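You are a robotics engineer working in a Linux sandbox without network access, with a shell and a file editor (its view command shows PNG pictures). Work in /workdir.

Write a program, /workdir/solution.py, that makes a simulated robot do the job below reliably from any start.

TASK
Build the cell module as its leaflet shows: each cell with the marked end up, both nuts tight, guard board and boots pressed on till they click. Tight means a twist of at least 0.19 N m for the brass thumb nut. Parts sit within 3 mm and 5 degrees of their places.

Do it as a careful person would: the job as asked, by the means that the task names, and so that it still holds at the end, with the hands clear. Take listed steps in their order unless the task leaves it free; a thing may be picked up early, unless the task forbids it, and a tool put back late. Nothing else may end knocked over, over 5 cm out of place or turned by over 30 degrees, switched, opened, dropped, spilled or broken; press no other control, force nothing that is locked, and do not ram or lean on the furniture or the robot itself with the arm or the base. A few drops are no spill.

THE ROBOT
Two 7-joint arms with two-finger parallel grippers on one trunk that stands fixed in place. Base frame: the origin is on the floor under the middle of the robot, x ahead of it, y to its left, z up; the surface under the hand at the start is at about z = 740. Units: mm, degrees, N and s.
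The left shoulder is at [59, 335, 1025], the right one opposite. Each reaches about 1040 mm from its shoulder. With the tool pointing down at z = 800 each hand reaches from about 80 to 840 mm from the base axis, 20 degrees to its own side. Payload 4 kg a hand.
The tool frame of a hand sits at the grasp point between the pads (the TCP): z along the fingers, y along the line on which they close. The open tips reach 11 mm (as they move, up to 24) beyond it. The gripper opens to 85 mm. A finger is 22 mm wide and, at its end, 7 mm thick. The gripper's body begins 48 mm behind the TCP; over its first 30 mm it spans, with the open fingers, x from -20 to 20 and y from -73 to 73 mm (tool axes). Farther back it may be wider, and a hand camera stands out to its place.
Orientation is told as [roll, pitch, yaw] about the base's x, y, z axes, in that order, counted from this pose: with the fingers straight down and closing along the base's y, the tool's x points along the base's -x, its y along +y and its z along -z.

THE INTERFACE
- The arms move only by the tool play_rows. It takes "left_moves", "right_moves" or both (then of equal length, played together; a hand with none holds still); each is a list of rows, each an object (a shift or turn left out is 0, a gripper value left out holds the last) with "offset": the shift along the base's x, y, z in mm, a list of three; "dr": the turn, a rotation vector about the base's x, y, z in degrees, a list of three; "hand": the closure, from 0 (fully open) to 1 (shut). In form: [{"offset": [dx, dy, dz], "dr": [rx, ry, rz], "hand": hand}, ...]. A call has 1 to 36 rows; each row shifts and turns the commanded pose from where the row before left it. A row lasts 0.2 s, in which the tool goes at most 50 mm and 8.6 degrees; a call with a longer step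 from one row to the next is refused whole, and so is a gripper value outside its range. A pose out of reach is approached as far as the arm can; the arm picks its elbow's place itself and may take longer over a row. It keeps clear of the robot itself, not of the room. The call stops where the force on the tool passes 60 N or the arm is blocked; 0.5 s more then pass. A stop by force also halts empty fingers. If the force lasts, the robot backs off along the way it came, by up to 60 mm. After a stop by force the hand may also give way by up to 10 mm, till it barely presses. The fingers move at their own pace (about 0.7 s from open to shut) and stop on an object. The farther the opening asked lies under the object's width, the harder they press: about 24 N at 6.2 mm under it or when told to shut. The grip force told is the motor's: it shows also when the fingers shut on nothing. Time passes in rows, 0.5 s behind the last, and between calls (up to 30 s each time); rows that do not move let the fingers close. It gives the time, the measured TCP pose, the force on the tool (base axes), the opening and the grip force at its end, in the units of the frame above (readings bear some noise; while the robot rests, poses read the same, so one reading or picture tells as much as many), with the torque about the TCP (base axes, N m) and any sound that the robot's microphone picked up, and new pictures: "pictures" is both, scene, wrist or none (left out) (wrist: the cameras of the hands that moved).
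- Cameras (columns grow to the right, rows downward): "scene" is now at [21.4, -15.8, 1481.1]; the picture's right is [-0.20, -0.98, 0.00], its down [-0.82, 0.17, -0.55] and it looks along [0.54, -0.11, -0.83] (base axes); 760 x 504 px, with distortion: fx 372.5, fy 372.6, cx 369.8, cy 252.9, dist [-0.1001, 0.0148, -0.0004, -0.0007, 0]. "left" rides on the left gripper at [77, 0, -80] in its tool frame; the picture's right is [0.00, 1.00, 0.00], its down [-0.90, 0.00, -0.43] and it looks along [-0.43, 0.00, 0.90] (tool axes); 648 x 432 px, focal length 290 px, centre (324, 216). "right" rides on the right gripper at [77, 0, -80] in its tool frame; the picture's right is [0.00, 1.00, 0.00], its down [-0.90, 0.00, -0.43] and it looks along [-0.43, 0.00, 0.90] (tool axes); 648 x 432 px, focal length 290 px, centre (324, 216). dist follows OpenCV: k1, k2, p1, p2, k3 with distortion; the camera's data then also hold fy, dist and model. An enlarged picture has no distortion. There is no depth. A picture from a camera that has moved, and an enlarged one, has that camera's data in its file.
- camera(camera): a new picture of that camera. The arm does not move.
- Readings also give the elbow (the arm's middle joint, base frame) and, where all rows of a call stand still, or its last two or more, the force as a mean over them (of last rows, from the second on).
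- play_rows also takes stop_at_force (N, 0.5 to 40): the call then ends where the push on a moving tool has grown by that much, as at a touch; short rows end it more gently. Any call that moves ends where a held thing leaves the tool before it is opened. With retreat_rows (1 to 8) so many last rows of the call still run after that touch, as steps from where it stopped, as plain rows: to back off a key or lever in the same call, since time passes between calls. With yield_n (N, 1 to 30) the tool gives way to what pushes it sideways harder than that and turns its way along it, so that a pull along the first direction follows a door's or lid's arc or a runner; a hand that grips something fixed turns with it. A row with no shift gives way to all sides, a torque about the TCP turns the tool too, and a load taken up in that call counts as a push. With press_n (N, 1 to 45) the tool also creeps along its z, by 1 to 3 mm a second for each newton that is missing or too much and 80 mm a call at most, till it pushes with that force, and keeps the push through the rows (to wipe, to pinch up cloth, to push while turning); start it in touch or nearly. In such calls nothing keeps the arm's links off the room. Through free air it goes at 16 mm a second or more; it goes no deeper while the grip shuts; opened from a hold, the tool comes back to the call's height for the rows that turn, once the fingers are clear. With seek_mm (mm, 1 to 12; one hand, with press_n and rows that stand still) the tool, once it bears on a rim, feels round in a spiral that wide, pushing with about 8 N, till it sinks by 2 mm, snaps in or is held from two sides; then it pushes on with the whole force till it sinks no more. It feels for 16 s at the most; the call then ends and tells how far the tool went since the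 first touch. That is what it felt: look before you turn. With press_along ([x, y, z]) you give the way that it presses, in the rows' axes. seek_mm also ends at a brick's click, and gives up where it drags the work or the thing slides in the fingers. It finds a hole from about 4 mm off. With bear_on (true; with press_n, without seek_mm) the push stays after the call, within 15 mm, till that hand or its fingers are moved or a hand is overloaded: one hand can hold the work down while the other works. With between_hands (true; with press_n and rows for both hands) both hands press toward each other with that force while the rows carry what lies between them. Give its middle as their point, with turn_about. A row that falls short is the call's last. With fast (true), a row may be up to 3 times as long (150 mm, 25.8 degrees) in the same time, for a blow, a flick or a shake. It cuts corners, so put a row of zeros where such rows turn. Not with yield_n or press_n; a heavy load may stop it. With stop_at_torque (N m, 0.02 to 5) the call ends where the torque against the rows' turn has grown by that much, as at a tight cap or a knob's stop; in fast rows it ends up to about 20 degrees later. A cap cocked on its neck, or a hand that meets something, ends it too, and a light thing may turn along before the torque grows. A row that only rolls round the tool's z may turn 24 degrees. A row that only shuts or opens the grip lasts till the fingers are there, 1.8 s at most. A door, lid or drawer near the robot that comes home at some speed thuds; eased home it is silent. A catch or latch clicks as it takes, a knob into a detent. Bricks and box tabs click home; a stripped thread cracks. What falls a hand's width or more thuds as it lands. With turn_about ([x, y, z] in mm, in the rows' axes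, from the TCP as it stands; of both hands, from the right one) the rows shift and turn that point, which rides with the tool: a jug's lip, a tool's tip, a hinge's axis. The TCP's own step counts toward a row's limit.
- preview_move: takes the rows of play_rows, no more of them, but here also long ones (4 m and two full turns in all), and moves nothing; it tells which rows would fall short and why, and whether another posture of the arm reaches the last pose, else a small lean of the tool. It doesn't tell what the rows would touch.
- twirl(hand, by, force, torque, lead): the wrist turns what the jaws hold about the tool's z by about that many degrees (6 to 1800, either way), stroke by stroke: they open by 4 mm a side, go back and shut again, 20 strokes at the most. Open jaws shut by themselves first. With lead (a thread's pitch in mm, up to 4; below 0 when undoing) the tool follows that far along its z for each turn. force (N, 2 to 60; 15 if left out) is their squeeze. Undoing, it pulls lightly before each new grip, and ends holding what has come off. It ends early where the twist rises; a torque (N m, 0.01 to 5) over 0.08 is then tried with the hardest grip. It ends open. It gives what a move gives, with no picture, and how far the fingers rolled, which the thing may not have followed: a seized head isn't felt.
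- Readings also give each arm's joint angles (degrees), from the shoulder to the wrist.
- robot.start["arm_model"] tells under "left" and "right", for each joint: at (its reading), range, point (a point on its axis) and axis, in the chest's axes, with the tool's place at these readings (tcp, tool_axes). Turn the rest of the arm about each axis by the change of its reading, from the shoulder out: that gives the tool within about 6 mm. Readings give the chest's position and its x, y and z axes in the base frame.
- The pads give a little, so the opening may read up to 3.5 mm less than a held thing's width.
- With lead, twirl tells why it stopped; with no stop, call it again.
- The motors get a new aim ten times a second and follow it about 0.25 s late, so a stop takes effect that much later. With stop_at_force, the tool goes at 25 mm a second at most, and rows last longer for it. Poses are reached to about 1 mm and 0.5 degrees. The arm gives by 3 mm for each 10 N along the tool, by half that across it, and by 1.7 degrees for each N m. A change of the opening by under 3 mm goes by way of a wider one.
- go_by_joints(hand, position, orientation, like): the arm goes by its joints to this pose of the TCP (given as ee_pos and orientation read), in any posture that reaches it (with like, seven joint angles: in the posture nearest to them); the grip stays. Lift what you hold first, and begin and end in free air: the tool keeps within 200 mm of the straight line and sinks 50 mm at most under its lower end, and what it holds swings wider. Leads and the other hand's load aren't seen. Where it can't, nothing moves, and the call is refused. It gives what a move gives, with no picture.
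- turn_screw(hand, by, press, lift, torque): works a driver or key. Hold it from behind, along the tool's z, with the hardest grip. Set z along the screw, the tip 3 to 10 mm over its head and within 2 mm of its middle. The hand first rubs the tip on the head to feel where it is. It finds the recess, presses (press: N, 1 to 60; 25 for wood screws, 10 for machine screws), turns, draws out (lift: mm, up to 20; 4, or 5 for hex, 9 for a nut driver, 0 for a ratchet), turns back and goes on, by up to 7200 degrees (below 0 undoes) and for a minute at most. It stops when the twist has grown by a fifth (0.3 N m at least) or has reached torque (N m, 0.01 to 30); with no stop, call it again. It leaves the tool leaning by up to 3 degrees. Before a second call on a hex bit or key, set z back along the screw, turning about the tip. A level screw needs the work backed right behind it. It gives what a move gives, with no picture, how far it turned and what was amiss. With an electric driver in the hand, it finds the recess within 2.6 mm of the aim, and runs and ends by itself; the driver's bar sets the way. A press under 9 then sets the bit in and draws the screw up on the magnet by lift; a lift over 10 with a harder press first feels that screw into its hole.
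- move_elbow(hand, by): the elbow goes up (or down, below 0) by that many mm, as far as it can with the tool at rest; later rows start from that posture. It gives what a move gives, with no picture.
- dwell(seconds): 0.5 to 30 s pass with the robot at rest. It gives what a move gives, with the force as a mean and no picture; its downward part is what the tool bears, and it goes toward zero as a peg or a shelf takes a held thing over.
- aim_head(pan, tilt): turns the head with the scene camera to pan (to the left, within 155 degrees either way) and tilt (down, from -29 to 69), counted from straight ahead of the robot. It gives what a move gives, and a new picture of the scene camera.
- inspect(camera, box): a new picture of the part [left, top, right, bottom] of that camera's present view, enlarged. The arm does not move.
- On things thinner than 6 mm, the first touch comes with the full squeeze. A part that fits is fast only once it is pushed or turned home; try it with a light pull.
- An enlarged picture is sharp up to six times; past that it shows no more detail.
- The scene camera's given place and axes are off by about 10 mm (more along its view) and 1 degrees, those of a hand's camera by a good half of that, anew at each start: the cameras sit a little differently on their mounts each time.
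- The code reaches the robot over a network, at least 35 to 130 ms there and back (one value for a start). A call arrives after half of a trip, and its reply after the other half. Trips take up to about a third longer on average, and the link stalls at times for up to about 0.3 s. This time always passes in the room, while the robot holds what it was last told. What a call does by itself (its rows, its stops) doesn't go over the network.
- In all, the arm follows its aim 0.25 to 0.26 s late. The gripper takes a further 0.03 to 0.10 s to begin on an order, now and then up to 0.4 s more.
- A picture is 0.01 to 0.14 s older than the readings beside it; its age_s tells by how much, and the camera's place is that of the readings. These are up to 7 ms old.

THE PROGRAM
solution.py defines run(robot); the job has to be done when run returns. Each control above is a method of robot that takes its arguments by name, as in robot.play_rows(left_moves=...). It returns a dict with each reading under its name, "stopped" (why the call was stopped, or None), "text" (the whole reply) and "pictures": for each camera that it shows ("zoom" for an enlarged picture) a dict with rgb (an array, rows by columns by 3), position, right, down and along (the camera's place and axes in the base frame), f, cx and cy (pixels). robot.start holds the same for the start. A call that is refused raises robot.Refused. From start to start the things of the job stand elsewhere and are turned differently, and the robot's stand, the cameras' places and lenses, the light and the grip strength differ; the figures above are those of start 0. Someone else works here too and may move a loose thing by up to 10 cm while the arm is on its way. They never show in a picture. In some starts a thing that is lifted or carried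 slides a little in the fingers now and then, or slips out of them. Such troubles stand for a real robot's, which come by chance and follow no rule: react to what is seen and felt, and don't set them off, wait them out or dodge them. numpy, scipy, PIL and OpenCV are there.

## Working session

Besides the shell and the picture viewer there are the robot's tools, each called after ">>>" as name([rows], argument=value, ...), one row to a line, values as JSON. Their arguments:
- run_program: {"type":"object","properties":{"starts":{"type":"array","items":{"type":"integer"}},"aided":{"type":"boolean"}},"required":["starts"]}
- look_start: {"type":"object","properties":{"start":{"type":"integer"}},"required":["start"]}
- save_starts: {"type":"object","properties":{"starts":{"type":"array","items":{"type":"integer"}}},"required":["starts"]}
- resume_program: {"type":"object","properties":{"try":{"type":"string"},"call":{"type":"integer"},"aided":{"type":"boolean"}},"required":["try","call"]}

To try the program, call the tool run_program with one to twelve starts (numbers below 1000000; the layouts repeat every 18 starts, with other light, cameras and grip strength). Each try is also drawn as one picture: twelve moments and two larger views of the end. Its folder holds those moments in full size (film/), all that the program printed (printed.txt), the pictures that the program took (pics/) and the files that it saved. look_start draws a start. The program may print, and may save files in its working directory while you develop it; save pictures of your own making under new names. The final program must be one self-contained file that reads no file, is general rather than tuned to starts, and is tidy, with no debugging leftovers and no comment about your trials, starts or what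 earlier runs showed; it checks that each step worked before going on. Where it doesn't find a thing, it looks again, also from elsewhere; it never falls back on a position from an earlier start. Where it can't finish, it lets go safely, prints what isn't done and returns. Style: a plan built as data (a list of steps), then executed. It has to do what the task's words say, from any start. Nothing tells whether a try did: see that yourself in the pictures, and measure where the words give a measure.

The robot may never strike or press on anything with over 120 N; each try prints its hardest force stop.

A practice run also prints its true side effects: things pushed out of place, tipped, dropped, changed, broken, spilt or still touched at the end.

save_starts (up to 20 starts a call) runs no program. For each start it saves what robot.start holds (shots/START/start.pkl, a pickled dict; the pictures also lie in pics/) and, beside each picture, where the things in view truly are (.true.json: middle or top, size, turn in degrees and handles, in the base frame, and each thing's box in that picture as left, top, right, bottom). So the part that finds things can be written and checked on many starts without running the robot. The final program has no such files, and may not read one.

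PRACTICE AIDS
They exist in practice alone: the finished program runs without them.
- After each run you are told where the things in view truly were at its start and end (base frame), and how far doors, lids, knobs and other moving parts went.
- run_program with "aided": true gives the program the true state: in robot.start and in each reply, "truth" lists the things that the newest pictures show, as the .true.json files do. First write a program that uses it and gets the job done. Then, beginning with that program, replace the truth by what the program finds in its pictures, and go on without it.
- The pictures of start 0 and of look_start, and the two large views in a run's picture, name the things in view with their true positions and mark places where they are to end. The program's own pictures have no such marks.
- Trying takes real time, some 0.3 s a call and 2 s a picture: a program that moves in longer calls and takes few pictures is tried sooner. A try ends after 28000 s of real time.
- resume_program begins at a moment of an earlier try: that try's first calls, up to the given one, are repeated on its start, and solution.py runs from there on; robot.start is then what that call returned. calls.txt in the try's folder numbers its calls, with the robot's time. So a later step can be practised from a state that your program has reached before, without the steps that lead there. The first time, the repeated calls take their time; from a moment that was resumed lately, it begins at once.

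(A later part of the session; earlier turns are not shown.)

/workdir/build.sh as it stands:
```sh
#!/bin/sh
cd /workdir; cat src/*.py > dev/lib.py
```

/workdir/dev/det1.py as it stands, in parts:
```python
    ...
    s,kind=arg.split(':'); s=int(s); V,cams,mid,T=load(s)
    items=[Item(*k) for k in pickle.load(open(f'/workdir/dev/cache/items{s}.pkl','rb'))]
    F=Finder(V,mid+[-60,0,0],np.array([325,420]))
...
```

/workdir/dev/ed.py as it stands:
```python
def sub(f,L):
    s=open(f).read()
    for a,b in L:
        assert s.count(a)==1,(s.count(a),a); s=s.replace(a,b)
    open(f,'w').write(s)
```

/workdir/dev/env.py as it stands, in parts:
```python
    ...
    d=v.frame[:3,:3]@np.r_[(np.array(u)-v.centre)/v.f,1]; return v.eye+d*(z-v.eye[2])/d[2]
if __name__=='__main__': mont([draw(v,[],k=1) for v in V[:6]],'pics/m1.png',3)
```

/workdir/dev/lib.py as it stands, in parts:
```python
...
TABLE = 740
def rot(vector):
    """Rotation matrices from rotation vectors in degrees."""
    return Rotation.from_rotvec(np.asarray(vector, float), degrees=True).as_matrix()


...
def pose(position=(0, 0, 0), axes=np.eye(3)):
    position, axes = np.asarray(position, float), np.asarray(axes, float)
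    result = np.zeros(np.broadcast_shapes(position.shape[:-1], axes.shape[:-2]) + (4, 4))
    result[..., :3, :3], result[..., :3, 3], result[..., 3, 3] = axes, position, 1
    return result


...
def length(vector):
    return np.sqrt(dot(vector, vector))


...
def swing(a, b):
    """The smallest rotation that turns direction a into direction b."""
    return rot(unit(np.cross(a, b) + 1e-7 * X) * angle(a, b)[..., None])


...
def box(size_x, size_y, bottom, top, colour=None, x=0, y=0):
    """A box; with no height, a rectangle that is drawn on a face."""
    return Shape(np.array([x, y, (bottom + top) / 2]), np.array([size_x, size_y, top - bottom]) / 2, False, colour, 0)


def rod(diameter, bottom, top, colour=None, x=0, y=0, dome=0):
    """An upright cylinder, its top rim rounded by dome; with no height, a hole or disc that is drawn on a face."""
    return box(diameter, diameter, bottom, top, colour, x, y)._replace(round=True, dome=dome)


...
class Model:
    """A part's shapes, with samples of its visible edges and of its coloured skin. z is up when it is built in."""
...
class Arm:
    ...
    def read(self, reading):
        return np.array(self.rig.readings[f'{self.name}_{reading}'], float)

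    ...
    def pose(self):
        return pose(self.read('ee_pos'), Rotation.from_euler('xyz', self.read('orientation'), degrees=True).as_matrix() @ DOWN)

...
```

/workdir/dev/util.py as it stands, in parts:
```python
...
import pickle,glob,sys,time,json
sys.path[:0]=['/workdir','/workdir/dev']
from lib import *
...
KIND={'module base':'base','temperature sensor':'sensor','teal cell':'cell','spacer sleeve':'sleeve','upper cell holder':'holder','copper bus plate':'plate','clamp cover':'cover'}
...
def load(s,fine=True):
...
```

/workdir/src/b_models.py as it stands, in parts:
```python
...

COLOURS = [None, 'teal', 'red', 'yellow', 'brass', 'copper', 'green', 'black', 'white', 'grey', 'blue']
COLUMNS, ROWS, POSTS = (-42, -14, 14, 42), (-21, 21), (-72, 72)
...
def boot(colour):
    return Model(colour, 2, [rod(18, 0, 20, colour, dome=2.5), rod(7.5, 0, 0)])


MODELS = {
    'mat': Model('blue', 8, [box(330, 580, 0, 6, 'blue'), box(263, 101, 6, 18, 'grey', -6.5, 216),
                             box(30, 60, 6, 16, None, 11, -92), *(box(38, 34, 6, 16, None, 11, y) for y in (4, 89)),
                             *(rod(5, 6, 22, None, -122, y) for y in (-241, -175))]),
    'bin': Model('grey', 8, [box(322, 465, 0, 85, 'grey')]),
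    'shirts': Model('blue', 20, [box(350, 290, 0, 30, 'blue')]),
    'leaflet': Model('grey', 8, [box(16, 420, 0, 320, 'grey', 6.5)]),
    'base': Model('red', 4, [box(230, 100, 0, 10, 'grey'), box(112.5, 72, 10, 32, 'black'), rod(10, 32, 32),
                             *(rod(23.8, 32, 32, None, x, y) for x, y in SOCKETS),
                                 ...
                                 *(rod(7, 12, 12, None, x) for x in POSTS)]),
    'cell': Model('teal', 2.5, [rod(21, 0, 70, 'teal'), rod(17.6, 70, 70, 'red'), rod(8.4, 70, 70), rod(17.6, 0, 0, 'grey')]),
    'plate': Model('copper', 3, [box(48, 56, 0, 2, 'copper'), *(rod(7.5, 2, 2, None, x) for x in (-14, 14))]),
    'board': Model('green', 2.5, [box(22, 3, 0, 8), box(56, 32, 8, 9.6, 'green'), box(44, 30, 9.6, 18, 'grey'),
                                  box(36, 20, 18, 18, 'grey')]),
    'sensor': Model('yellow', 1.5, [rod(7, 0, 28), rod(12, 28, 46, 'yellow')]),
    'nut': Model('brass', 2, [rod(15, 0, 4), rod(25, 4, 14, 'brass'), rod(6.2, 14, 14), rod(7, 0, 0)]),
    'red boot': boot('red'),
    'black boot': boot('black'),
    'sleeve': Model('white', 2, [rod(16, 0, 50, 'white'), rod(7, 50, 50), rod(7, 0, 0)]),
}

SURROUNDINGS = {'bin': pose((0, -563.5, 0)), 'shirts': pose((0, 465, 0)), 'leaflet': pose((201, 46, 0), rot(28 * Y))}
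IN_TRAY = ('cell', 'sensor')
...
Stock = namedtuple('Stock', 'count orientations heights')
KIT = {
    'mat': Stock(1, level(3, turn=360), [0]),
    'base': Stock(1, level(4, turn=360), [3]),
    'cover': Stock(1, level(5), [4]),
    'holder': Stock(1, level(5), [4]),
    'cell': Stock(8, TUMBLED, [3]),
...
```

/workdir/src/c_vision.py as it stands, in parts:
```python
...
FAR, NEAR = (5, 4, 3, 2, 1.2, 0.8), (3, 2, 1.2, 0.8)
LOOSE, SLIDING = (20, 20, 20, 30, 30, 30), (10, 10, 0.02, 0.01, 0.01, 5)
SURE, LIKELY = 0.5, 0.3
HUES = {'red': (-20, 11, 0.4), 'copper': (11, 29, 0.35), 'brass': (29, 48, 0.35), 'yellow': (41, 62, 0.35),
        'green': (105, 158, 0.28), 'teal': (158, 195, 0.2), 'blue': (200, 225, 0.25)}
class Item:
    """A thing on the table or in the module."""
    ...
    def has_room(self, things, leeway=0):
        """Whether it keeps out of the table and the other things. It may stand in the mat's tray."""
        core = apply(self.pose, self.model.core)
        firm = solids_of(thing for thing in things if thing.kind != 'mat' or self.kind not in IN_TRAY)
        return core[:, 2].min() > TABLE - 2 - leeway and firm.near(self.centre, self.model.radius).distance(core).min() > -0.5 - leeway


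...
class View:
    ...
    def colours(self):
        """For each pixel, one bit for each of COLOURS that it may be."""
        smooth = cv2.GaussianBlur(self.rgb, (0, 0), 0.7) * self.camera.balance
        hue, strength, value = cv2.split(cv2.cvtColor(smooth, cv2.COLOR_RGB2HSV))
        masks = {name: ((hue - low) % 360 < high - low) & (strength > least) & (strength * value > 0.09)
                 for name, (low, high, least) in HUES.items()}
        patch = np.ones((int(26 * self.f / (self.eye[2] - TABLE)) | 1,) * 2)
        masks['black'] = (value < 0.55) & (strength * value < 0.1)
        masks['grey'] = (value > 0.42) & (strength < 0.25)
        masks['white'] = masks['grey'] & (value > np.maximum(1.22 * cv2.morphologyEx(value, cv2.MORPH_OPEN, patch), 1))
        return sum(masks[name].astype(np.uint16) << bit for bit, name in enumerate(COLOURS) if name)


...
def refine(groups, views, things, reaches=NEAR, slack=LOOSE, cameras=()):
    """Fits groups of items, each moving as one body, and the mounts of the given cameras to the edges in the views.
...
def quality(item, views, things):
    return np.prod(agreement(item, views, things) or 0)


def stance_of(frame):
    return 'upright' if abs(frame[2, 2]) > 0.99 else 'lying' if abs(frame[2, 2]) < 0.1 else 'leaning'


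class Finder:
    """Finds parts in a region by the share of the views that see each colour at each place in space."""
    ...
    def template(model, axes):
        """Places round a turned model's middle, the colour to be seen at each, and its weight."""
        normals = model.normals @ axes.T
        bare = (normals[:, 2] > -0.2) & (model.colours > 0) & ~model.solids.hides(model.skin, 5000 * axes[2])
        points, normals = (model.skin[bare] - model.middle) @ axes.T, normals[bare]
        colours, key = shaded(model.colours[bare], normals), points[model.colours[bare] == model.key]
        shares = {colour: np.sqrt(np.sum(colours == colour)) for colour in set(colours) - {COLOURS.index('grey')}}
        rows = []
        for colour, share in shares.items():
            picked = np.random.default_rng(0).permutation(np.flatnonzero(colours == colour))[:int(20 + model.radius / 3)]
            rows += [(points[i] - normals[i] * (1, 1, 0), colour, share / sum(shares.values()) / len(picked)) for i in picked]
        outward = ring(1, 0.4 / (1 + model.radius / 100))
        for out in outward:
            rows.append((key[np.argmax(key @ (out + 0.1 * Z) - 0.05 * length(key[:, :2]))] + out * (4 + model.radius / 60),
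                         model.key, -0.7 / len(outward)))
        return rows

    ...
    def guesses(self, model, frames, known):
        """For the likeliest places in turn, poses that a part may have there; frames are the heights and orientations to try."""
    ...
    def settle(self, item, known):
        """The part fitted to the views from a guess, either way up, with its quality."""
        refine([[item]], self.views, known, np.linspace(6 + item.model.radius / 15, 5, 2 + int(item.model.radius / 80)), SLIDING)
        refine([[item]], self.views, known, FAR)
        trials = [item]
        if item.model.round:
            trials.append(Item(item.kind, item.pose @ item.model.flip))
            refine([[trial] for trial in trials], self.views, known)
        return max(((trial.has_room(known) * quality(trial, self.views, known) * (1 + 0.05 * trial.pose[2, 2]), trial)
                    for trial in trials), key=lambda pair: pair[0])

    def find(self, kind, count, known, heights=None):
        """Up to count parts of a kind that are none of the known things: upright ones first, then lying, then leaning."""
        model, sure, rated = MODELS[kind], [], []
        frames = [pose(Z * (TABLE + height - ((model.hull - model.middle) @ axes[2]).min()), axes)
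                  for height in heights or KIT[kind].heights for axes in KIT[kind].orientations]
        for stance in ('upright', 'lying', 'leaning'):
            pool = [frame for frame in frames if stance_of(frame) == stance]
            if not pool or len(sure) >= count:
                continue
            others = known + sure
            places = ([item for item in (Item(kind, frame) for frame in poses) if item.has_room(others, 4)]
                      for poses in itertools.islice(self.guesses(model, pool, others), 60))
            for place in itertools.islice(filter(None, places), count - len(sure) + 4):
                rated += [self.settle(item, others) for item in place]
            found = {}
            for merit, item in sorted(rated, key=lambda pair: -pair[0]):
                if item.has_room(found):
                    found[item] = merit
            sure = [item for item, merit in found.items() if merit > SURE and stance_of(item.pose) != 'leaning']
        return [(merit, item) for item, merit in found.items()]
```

View /workdir/pics/m.png

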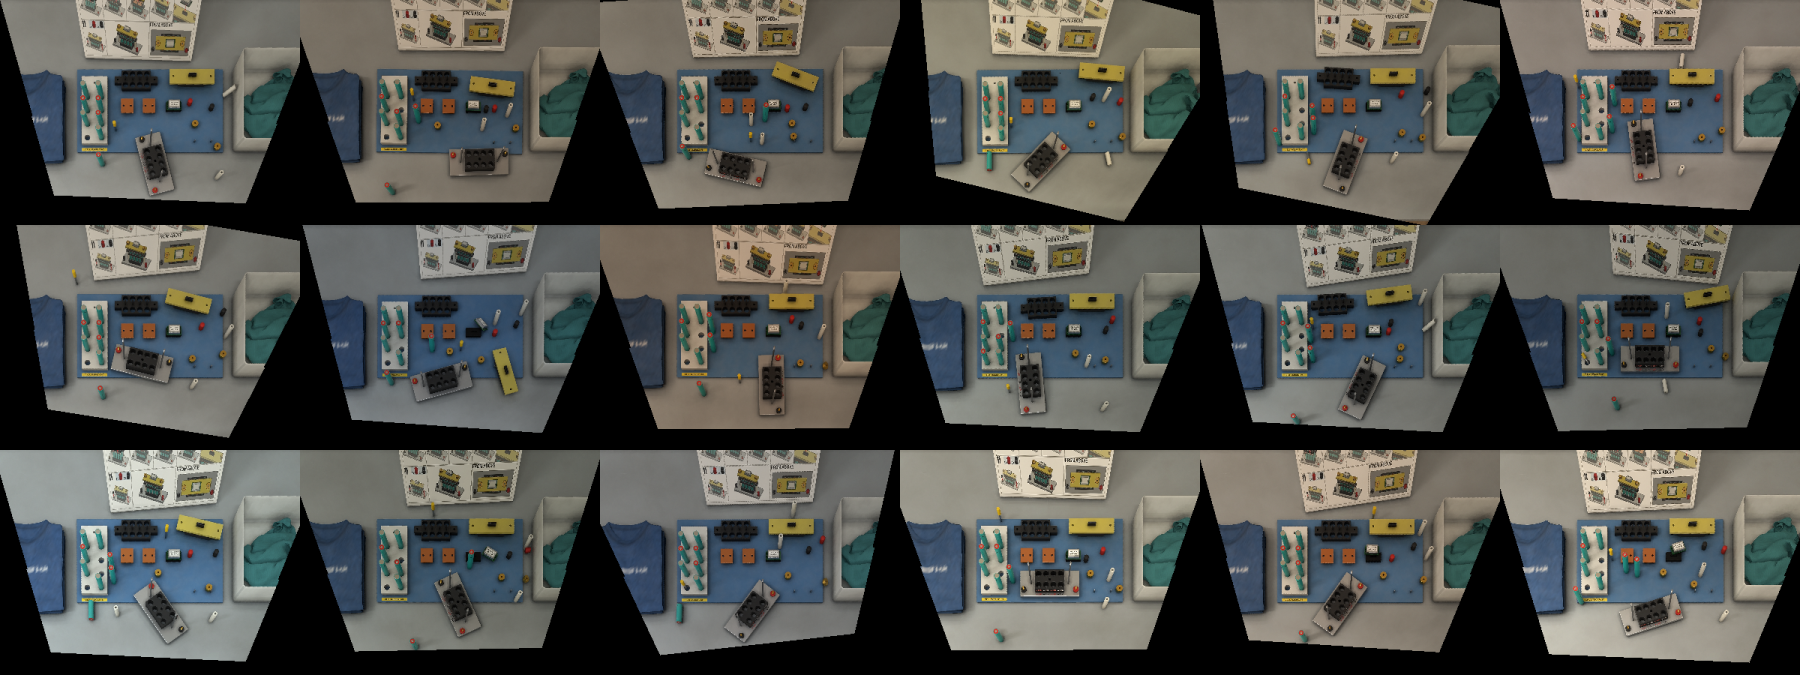

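View /workdir/pics/m1.png

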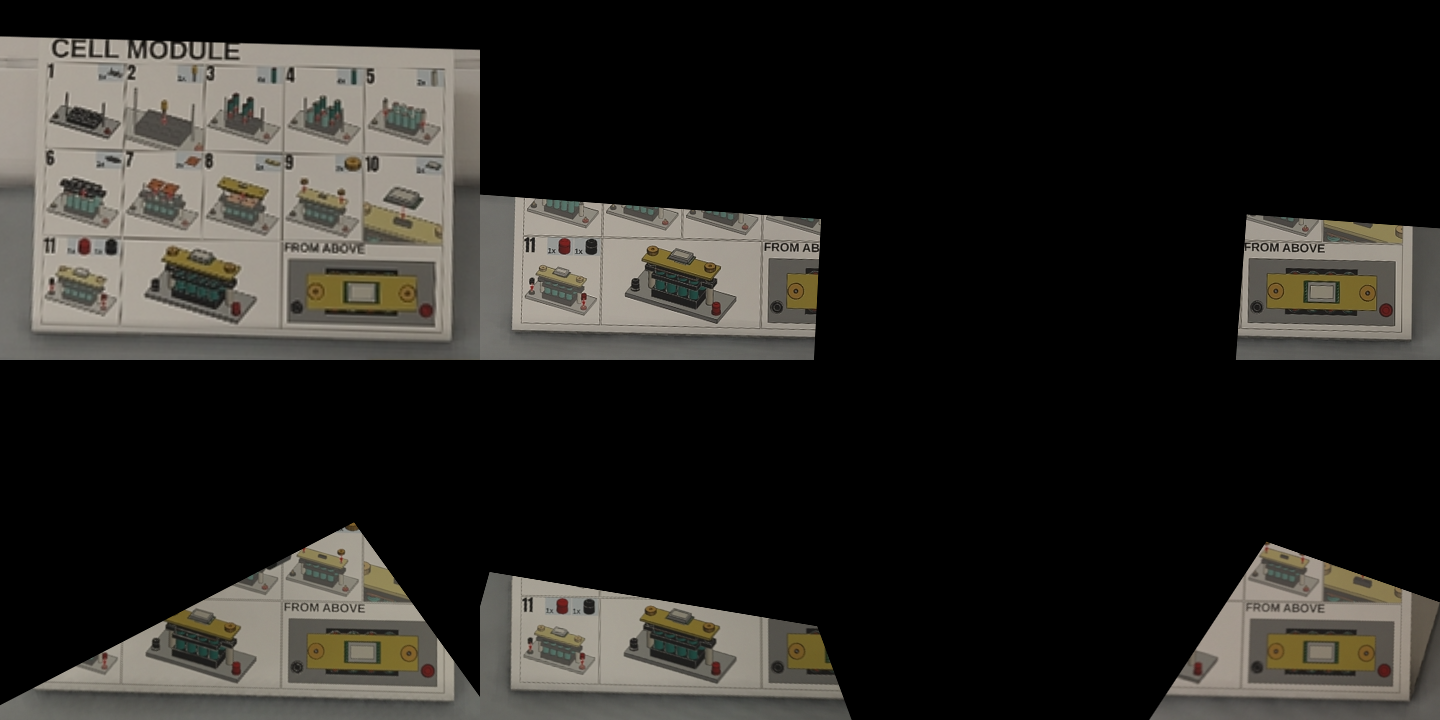

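```bash
cd /workdir && python3 - <<'E'
import sys,pickle; sys.path.insert(0,'/workdir/dev')
from ed import sub
sub('src/b_models.py',[("'black', 'white', 'grey', 'blue']","'blue', 'black', 'dark', 'white', 'grey', 'metal']"),
("Model('grey', 8, [box(16, 420, 0, 320, 'grey', 6.5)]),","""Model('yellow', 6, [box(320, 420, 0, 10, None, 114, 120), box(62, 147, 10, 10, 'metal'),
                                   box(38, 110, 10, 10, 'yellow'), box(24, 36, 10, 10), rod(14, 10, 10, 'red', -17.5, -64.5)]),"""),
(", 'leaflet': pose((201, 46, 0), rot(28 * Y))",""),("rod(17.6, 0, 0, 'grey')","rod(17.6, 0, 0, 'metal')"),("rod(7, 0, 28)","rod(7, 0, 28, 'metal')"),("boot('black')","boot('dark')"),
("box(230, 100, 0, 10, 'grey')","box(230, 100, 0, 10, 'metal')"),("9.6, 18, 'grey')","9.6, 18, 'metal')"),("rod(7, 50, 50), rod(7, 0, 0)","rod(7.6, 50, 50), rod(7.6, 0, 0)"),
("    'base': Stock","    'leaflet': Stock(1, [rot(yaw * Z) @ rot(-61 * Y) for yaw in range(-30, 31, 2)], [-2]),\n    'base': Stock")])
s=open('src/c_vision.py').read()
s=s[:s.index('    def find')]+'''    def find(self, kind, count, known, stances=STANCES, heights=None):
        """Up to count parts of a kind that are none of the known things."""
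        model, rated, found, sure = MODELS[kind], [], {}, []
        frames = [pose(Z * (TABLE + height - ((model.hull - model.middle) @ axes[2]).min()), axes)
                  for height in heights or KIT[kind].heights for axes in KIT[kind].orientations]
        for pool in filter(None, ([frame for frame in frames if stance_of(frame) == stance] for stance in stances)):
            others = known + sure
            places = ([item for item in (Item(kind, frame) for frame in poses) if item.has_room(others, 4)]
                      for poses in itertools.islice(self.guesses(model, pool, others), 60))
            for place in itertools.islice(filter(None, places), count - len(sure) + 4):
                rated += [self.settle(item, others) for item in place]
                found = {}
                for merit, item in sorted(rated, key=lambda pair: -pair[0]):
                    if merit > LIKELY and item.has_room(found):
                        found[item] = merit
                sure = [item for item, merit in found.items() if merit > SURE and stance_of(item.pose) != 'leaning']
                if len(sure) >= count:
                    return list(found)[:count]
        return list(found)[:count]


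'''
open('src/c_vision.py','w').write(s)
sub('src/c_vision.py',[("SURE, LIKELY = 0.5, 0.3\n","SURE, LIKELY = 0.48, 0.25\nSTANCES = ('upright', 'lying', 'leaning')\n"),
("set(colours) - {COLOURS.index('grey')}}","set(colours) if COLOURS[colour] not in ('grey', 'metal')}"),
("np.linspace(6 + item.model.radius / 15, 5, 2 + int(item.model.radius / 80))","(14, 10, 6) if item.model.radius > 100 else (8, 6)"),
("        masks['white'] =","""        masks['metal'] = masks['grey'] | masks['black']
        masks['dark'] = masks['black'] & (value < 0.72 * cv2.morphologyEx(value, cv2.MORPH_CLOSE, patch))
        masks['white'] =""")])
E
cat > dev/det.py <<'E'
from util import *
from multiprocessing import Pool
def job(s):
    V,cams,mid,T=load(s,False); out=[]; t0=time.time()
    F=Finder(V,mid+[-35,0,0],np.array([355,420])); known=[]
    for k in ('base','cover','holder','cell','plate','nut'): known+=F.find(k,KIT[k].count,known,['upright'])
    for _ in range(2): refine([[i] for i in known],V,known,cameras=list(cams.values()))
    known=[i for i in known if quality(i,V,known)>SURE]
    pickle.dump({n:c.correction for n,c in cams.items()},open(f'/workdir/dev/cache/cal{s}b.pkl','wb'))
    F=Finder(V,mid+[-35,0,0],np.array([355,420])); t1=time.time()
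    for kind in KIT:
        n=KIT[kind].count-sum(i.kind==kind for i in known)
        if n: known+=F.find(kind,n,known)
        if kind=='mat':
            m=known[-1].pose; m=pose((*m[:2,3],TABLE),swing(m[:3,2],Z)@m[:3,:3])
            S=[Item(k,m@p) for k,p in SURROUNDINGS.items()]; refine([[i] for i in S],V,S,FAR,SLIDING); known+=S
    t2=time.time()
    for kind in KIT:
        K=[i for i in known if i.kind==kind]
        tt=[t_ for t_ in T if KIND.get(t_['name'])==kind]
        err=max([min([length(it.centre-t_['centre']) for it in K]+[99]) for t_ in tt]+[0])
        out.append(f"{kind[:3]}{min([quality(i,V,known) for i in K]+[1])*100:.0f}"+(f" ERR{err:.0f}" if err>2.5 else '')+(' MISSING' if len(K)<KIT[kind].count else ''))
    pickle.dump([(i.kind,i.pose) for i in known],open(f'/workdir/dev/cache/items{s}.pkl','wb'))
    return f'{s} {t1-t0:.0f}+{t2-t1:.0f}s '+' '.join(out)
if __name__=='__main__':
    for r in Pool(2,maxtasksperchild=1).imap(job,[int(a) for a in sys.argv[1:]]): print(r,flush=True)
E
./build.sh; ulimit -v 2500000; timeout 560 python3 dev/det.py 18 21 22 24 25 29 30 31 32 35 $(seq 0 17) 2>&1
```

```text
18 8+25s mat100 MISSING lea61 bas55 cov52 hol76 cel0 pla70 boa51 sen100 ERR99 MISSING nut46 red66 bla56 sle64
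21 7+32s mat38 lea61 bas51 cov53 hol71 cel42 pla67 boa47 sen100 ERR99 MISSING nut45 red70 bla66 sle63
22 9+8s mat100 MISSING lea59 bas61 cov65 hol78 cel47 pla76 boa59 sen62 nut49 red71 bla61 sle71
24 8+15s mat100 MISSING lea100 MISSING bas66 cov59 hol80 cel45 pla77 boa56 sen60 nut51 red69 bla65 sle72
25 8+20s mat100 MISSING lea100 MISSING bas60 cov51 hol78 cel45 pla72 boa53 sen100 ERR99 MISSING nut48 red67 bla55 sle78
29 8+21s mat100 MISSING lea100 MISSING bas66 cov57 hol39 cel46 ERR53 MISSING pla74 boa57 sen55 nut56 red73 bla66 sle73
30 9+22s mat100 MISSING lea62 bas63 cov65 hol77 cel42 pla73 boa58 sen100 ERR99 MISSING nut55 red69 bla61 sle64
31 8+20s mat100 MISSING lea63 bas61 cov58 hol82 cel50 ERR53 MISSING pla77 boa54 sen66 nut48 red61 bla60 sle70
32 7+24s mat100 MISSING lea100 MISSING bas64 cov70 hol82 cel27 ERR99 MISSING pla79 boa63 sen49 nut58 red74 bla72 sle77
35 9+19s mat100 MISSING lea100 MISSING bas63 cov53 hol79 cel43 ERR52 MISSING pla75 boa60 sen25 ERR99 nut53 red67 bla68 sle69
0 8+29s mat100 MISSING lea100 MISSING bas70 cov60 hol79 cel25 ERR77 MISSING pla73 boa59 sen100 ERR99 MISSING nut60 red67 bla68 sle64
1 9+20s mat100 MISSING lea100 MISSING bas63 cov51 ERR3 hol83 cel46 ERR76 MISSING pla78 boa61 sen26 ERR99 nut50 red61 bla58 sle59
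2 8+22s mat100 MISSING lea60 bas64 cov58 hol78 cel35 ERR99 MISSING pla72 boa57 sen100 ERR99 MISSING nut57 red69 bla64 sle77
3 10+24s mat100 MISSING lea60 bas63 cov58 hol79 cel49 ERR99 MISSING pla73 boa57 sen100 ERR99 MISSING nut52 red71 bla57 sle67
4 8+15s mat100 MISSING lea55 bas59 ERR3 cov58 hol79 cel48 ERR76 MISSING pla73 boa59 sen61 nut55 red68 bla65 sle68
5 8+25s mat100 MISSING lea100 MISSING bas72 cov60 hol85 cel54 ERR61 MISSING pla81 boa59 sen26 nut56 red76 bla64 sle36 ERR99
6 11+34s mat100 MISSING lea45 bas61 cov56 hol70 cel44 ERR77 MISSING pla73 boa45 sen43 nut44 red57 bla53 sle53
7 10+25s mat100 MISSING lea38 bas56 cov54 ERR3 hol58 cel35 ERR82 MISSING pla64 boa47 sen100 ERR99 MISSING nut48 red55 bla54 sle62 ERR3
8 11+24s mat100 MISSING lea52 bas53 cov48 hol69 cel26 ERR76 MISSING pla62 boa49 sen51 nut46 red56 bla58 sle48
9 12+16s mat100 MISSING lea100 MISSING bas59 cov57 hol72 cel26 ERR77 MISSING pla72 boa59 sen55 nut62 red62 bla70 sle72
10 8+28s mat100 MISSING lea100 MISSING bas64 cov52 hol69 cel44 ERR99 MISSING pla73 boa55 sen100 ERR99 MISSING nut50 red56 bla55 sle57 ERR4
11 9+29s mat100 MISSING lea100 MISSING bas54 cov49 hol70 cel34 ERR76 MISSING pla66 boa45 sen36 nut46 red54 bla39 sle57 ERR4
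12 9+24s mat100 MISSING lea55 bas57 cov59 hol65 cel0 ERR99 MISSING pla69 boa55 sen100 ERR99 MISSING nut52 red64 bla66 sle58 ERR99 MISSING
13 7+14s mat100 MISSING lea54 bas61 cov52 hol72 cel0 ERR77 MISSING pla70 boa60 sen58 nut54 red59 bla68 sle62 ERR4
14 8+35s mat100 MISSING lea100 MISSING bas62 cov55 hol75 cel40 ERR77 MISSING pla73 boa56 sen34 nut54 red58 bla58 sle62
15 7+19s mat100 MISSING lea63 bas66 cov60 hol79 cel42 ERR76 MISSING pla69 boa64 sen25 nut56 red72 bla66 sle65
16 7+20s mat100 MISSING lea100 MISSING bas67 cov61 hol80 cel49 ERR76 MISSING pla73 boa57 sen40 nut53 red64 bla68 sle74
17 8+30s mat100 MISSING lea100 MISSING bas64 cov51 hol70 cel46 ERR76 MISSING pla73 boa51 sen100 ERR99 MISSING nut49 red51 bla56 sle57
```

```bash
cd /workdir && ls -la . src dev runs | head -120 && wc -l src/*.py
```

```text
.:
total 76
drwxr-xr-x  8 agent agent  4096 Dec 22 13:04 .
drwxr-xr-x 22 root  root   4096 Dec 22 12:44 ..
-rwxr-xr-x  1 agent agent    49 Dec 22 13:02 build.sh
drwxr-xr-x  3 agent agent  4096 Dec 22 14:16 dev
-rw-r--r--  1 agent agent   826 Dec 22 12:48 mont.py
drwxr-xr-x  2 agent agent  4096 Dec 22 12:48 pics
drwxr-xr-x 40 agent agent  4096 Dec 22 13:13 runs
drwxr-xr-x 20 agent agent  4096 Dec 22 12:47 shots
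-rw-r--r--  1 agent agent 28861 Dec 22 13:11 solution.py
drwxr-xr-x  2 agent agent  4096 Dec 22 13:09 src
drwxr-xr-x  3 agent agent  4096 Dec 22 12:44 start0

dev:
total 132
drwxr-xr-x 3 agent agent  4096 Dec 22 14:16 .
drwxr-xr-x 8 agent agent  4096 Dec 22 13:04 ..
-rw-r--r-- 1 agent agent  2866 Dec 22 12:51 ba0.py
drwxr-xr-x 2 agent agent  4096 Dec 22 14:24 cache
-rw-r--r-- 1 agent agent   968 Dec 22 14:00 cal1.py
-rw-r--r-- 1 agent agent  1624 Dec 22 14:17 det.py
-rw-r--r-- 1 agent agent   803 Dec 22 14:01 det1.py
-rw-r--r-- 1 agent agent  2150 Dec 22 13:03 dims.pkl
-rw-r--r-- 1 agent agent  2186 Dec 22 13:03 dims.py
-rw-r--r-- 1 agent agent   140 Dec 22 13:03 ed.py
-rw-r--r-- 1 agent agent   829 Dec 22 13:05 env.py
-rw-r--r-- 1 agent agent  1253 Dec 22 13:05 env2.py
-rw-r--r-- 1 agent agent   575 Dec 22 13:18 env3.py
-rw-r--r-- 1 agent agent   964 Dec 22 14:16 env4.py
-rw-r--r-- 1 agent agent  1371 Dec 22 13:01 grip.py
-rw-r--r-- 1 agent agent  1828 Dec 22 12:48 h0.py
-rw-r--r-- 1 agent agent 42872 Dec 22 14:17 lib.py
-rw-r--r-- 1 agent agent   925 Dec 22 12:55 odd.py
-rw-r--r-- 1 agent agent   388 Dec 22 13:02 ov.py
-rw-r--r-- 1 agent agent  1063 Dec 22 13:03 pv.py
-rw-r--r-- 1 agent agent  1409 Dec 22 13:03 pv2.py
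-rw-r--r-- 1 agent agent  2951 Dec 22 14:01 util.py
-rw-r--r-- 1 agent agent  1532 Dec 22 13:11 x_survey.py

runs:
total 160
drwxr-xr-x 40 agent agent 4096 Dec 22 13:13 .
drwxr-xr-x  8 agent agent 4096 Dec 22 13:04 ..
drwxr-xr-x  4 agent agent 4096 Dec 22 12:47 002_start0
drwxr-xr-x  4 agent agent 4096 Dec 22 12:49 003_start0
drwxr-xr-x  4 agent agent 4096 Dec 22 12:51 004_start7
drwxr-xr-x  4 agent agent 4096 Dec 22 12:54 005_start0
drwxr-xr-x  4 agent agent 4096 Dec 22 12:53 005_start1
drwxr-xr-x  4 agent agent 4096 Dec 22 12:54 005_start10
drwxr-xr-x  4 agent agent 4096 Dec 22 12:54 005_start11
drwxr-xr-x  4 agent agent 4096 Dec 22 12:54 005_start2
drwxr-xr-x  4 agent agent 4096 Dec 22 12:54 005_start3
drwxr-xr-x  4 agent agent 4096 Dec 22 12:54 005_start4
drwxr-xr-x  4 agent agent 4096 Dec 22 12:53 005_start5
drwxr-xr-x  4 agent agent 4096 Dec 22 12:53 005_start6
drwxr-xr-x  4 agent agent 4096 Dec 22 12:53 005_start7
drwxr-xr-x  4 agent agent 4096 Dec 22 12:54 005_start8
drwxr-xr-x  4 agent agent 4096 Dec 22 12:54 005_start9
drwxr-xr-x  4 agent agent 4096 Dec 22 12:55 006_start12
drwxr-xr-x  4 agent agent 4096 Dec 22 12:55 006_start13
drwxr-xr-x  4 agent agent 4096 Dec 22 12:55 006_start14
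drwxr-xr-x  4 agent agent 4096 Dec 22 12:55 006_start15
drwxr-xr-x  4 agent agent 4096 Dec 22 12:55 006_start16
drwxr-xr-x  4 agent agent 4096 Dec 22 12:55 006_start17
drwxr-xr-x  4 agent agent 4096 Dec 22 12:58 007_start0
drwxr-xr-x  4 agent agent 4096 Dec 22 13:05 008_start0
drwxr-xr-x  3 agent agent 4096 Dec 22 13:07 009_start15
drwxr-xr-x  4 agent agent 4096 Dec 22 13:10 010_start35
drwxr-xr-x  4 agent agent 4096 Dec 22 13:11 011_start35
drwxr-xr-x  4 agent agent 4096 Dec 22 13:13 012_start18
drwxr-xr-x  4 agent agent 4096 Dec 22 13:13 012_start21
drwxr-xr-x  4 agent agent 4096 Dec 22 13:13 012_start22
drwxr-xr-x  4 agent agent 4096 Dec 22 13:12 012_start23
drwxr-xr-x  4 agent agent 4096 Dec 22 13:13 012_start24
drwxr-xr-x  4 agent agent 4096 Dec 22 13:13 012_start25
drwxr-xr-x  4 agent agent 4096 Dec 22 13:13 012_start28
drwxr-xr-x  4 agent agent 4096 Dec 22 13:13 012_start29
drwxr-xr-x  4 agent agent 4096 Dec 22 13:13 012_start30
drwxr-xr-x  4 agent agent 4096 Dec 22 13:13 012_start31
drwxr-xr-x  4 agent agent 4096 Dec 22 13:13 012_start32
drwxr-xr-x  4 agent agent 4096 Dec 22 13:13 012_start35

src:
total 60
drwxr-xr-x 2 agent agent  4096 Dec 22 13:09 .
drwxr-xr-x 8 agent agent  4096 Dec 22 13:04 ..
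-rw-r--r-- 1 agent agent 11963 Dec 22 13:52 a_geom.py
-rw-r--r-- 1 agent agent  4164 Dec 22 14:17 b_models.py
-rw-r--r-- 1 agent agent 20777 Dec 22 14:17 c_vision.py
-rw-r--r-- 1 agent agent  5968 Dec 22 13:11 d_robot.py
  263 src/a_geom.py
   73 src/b_models.py
  373 src/c_vision.py
  127 src/d_robot.py
  836 total
```

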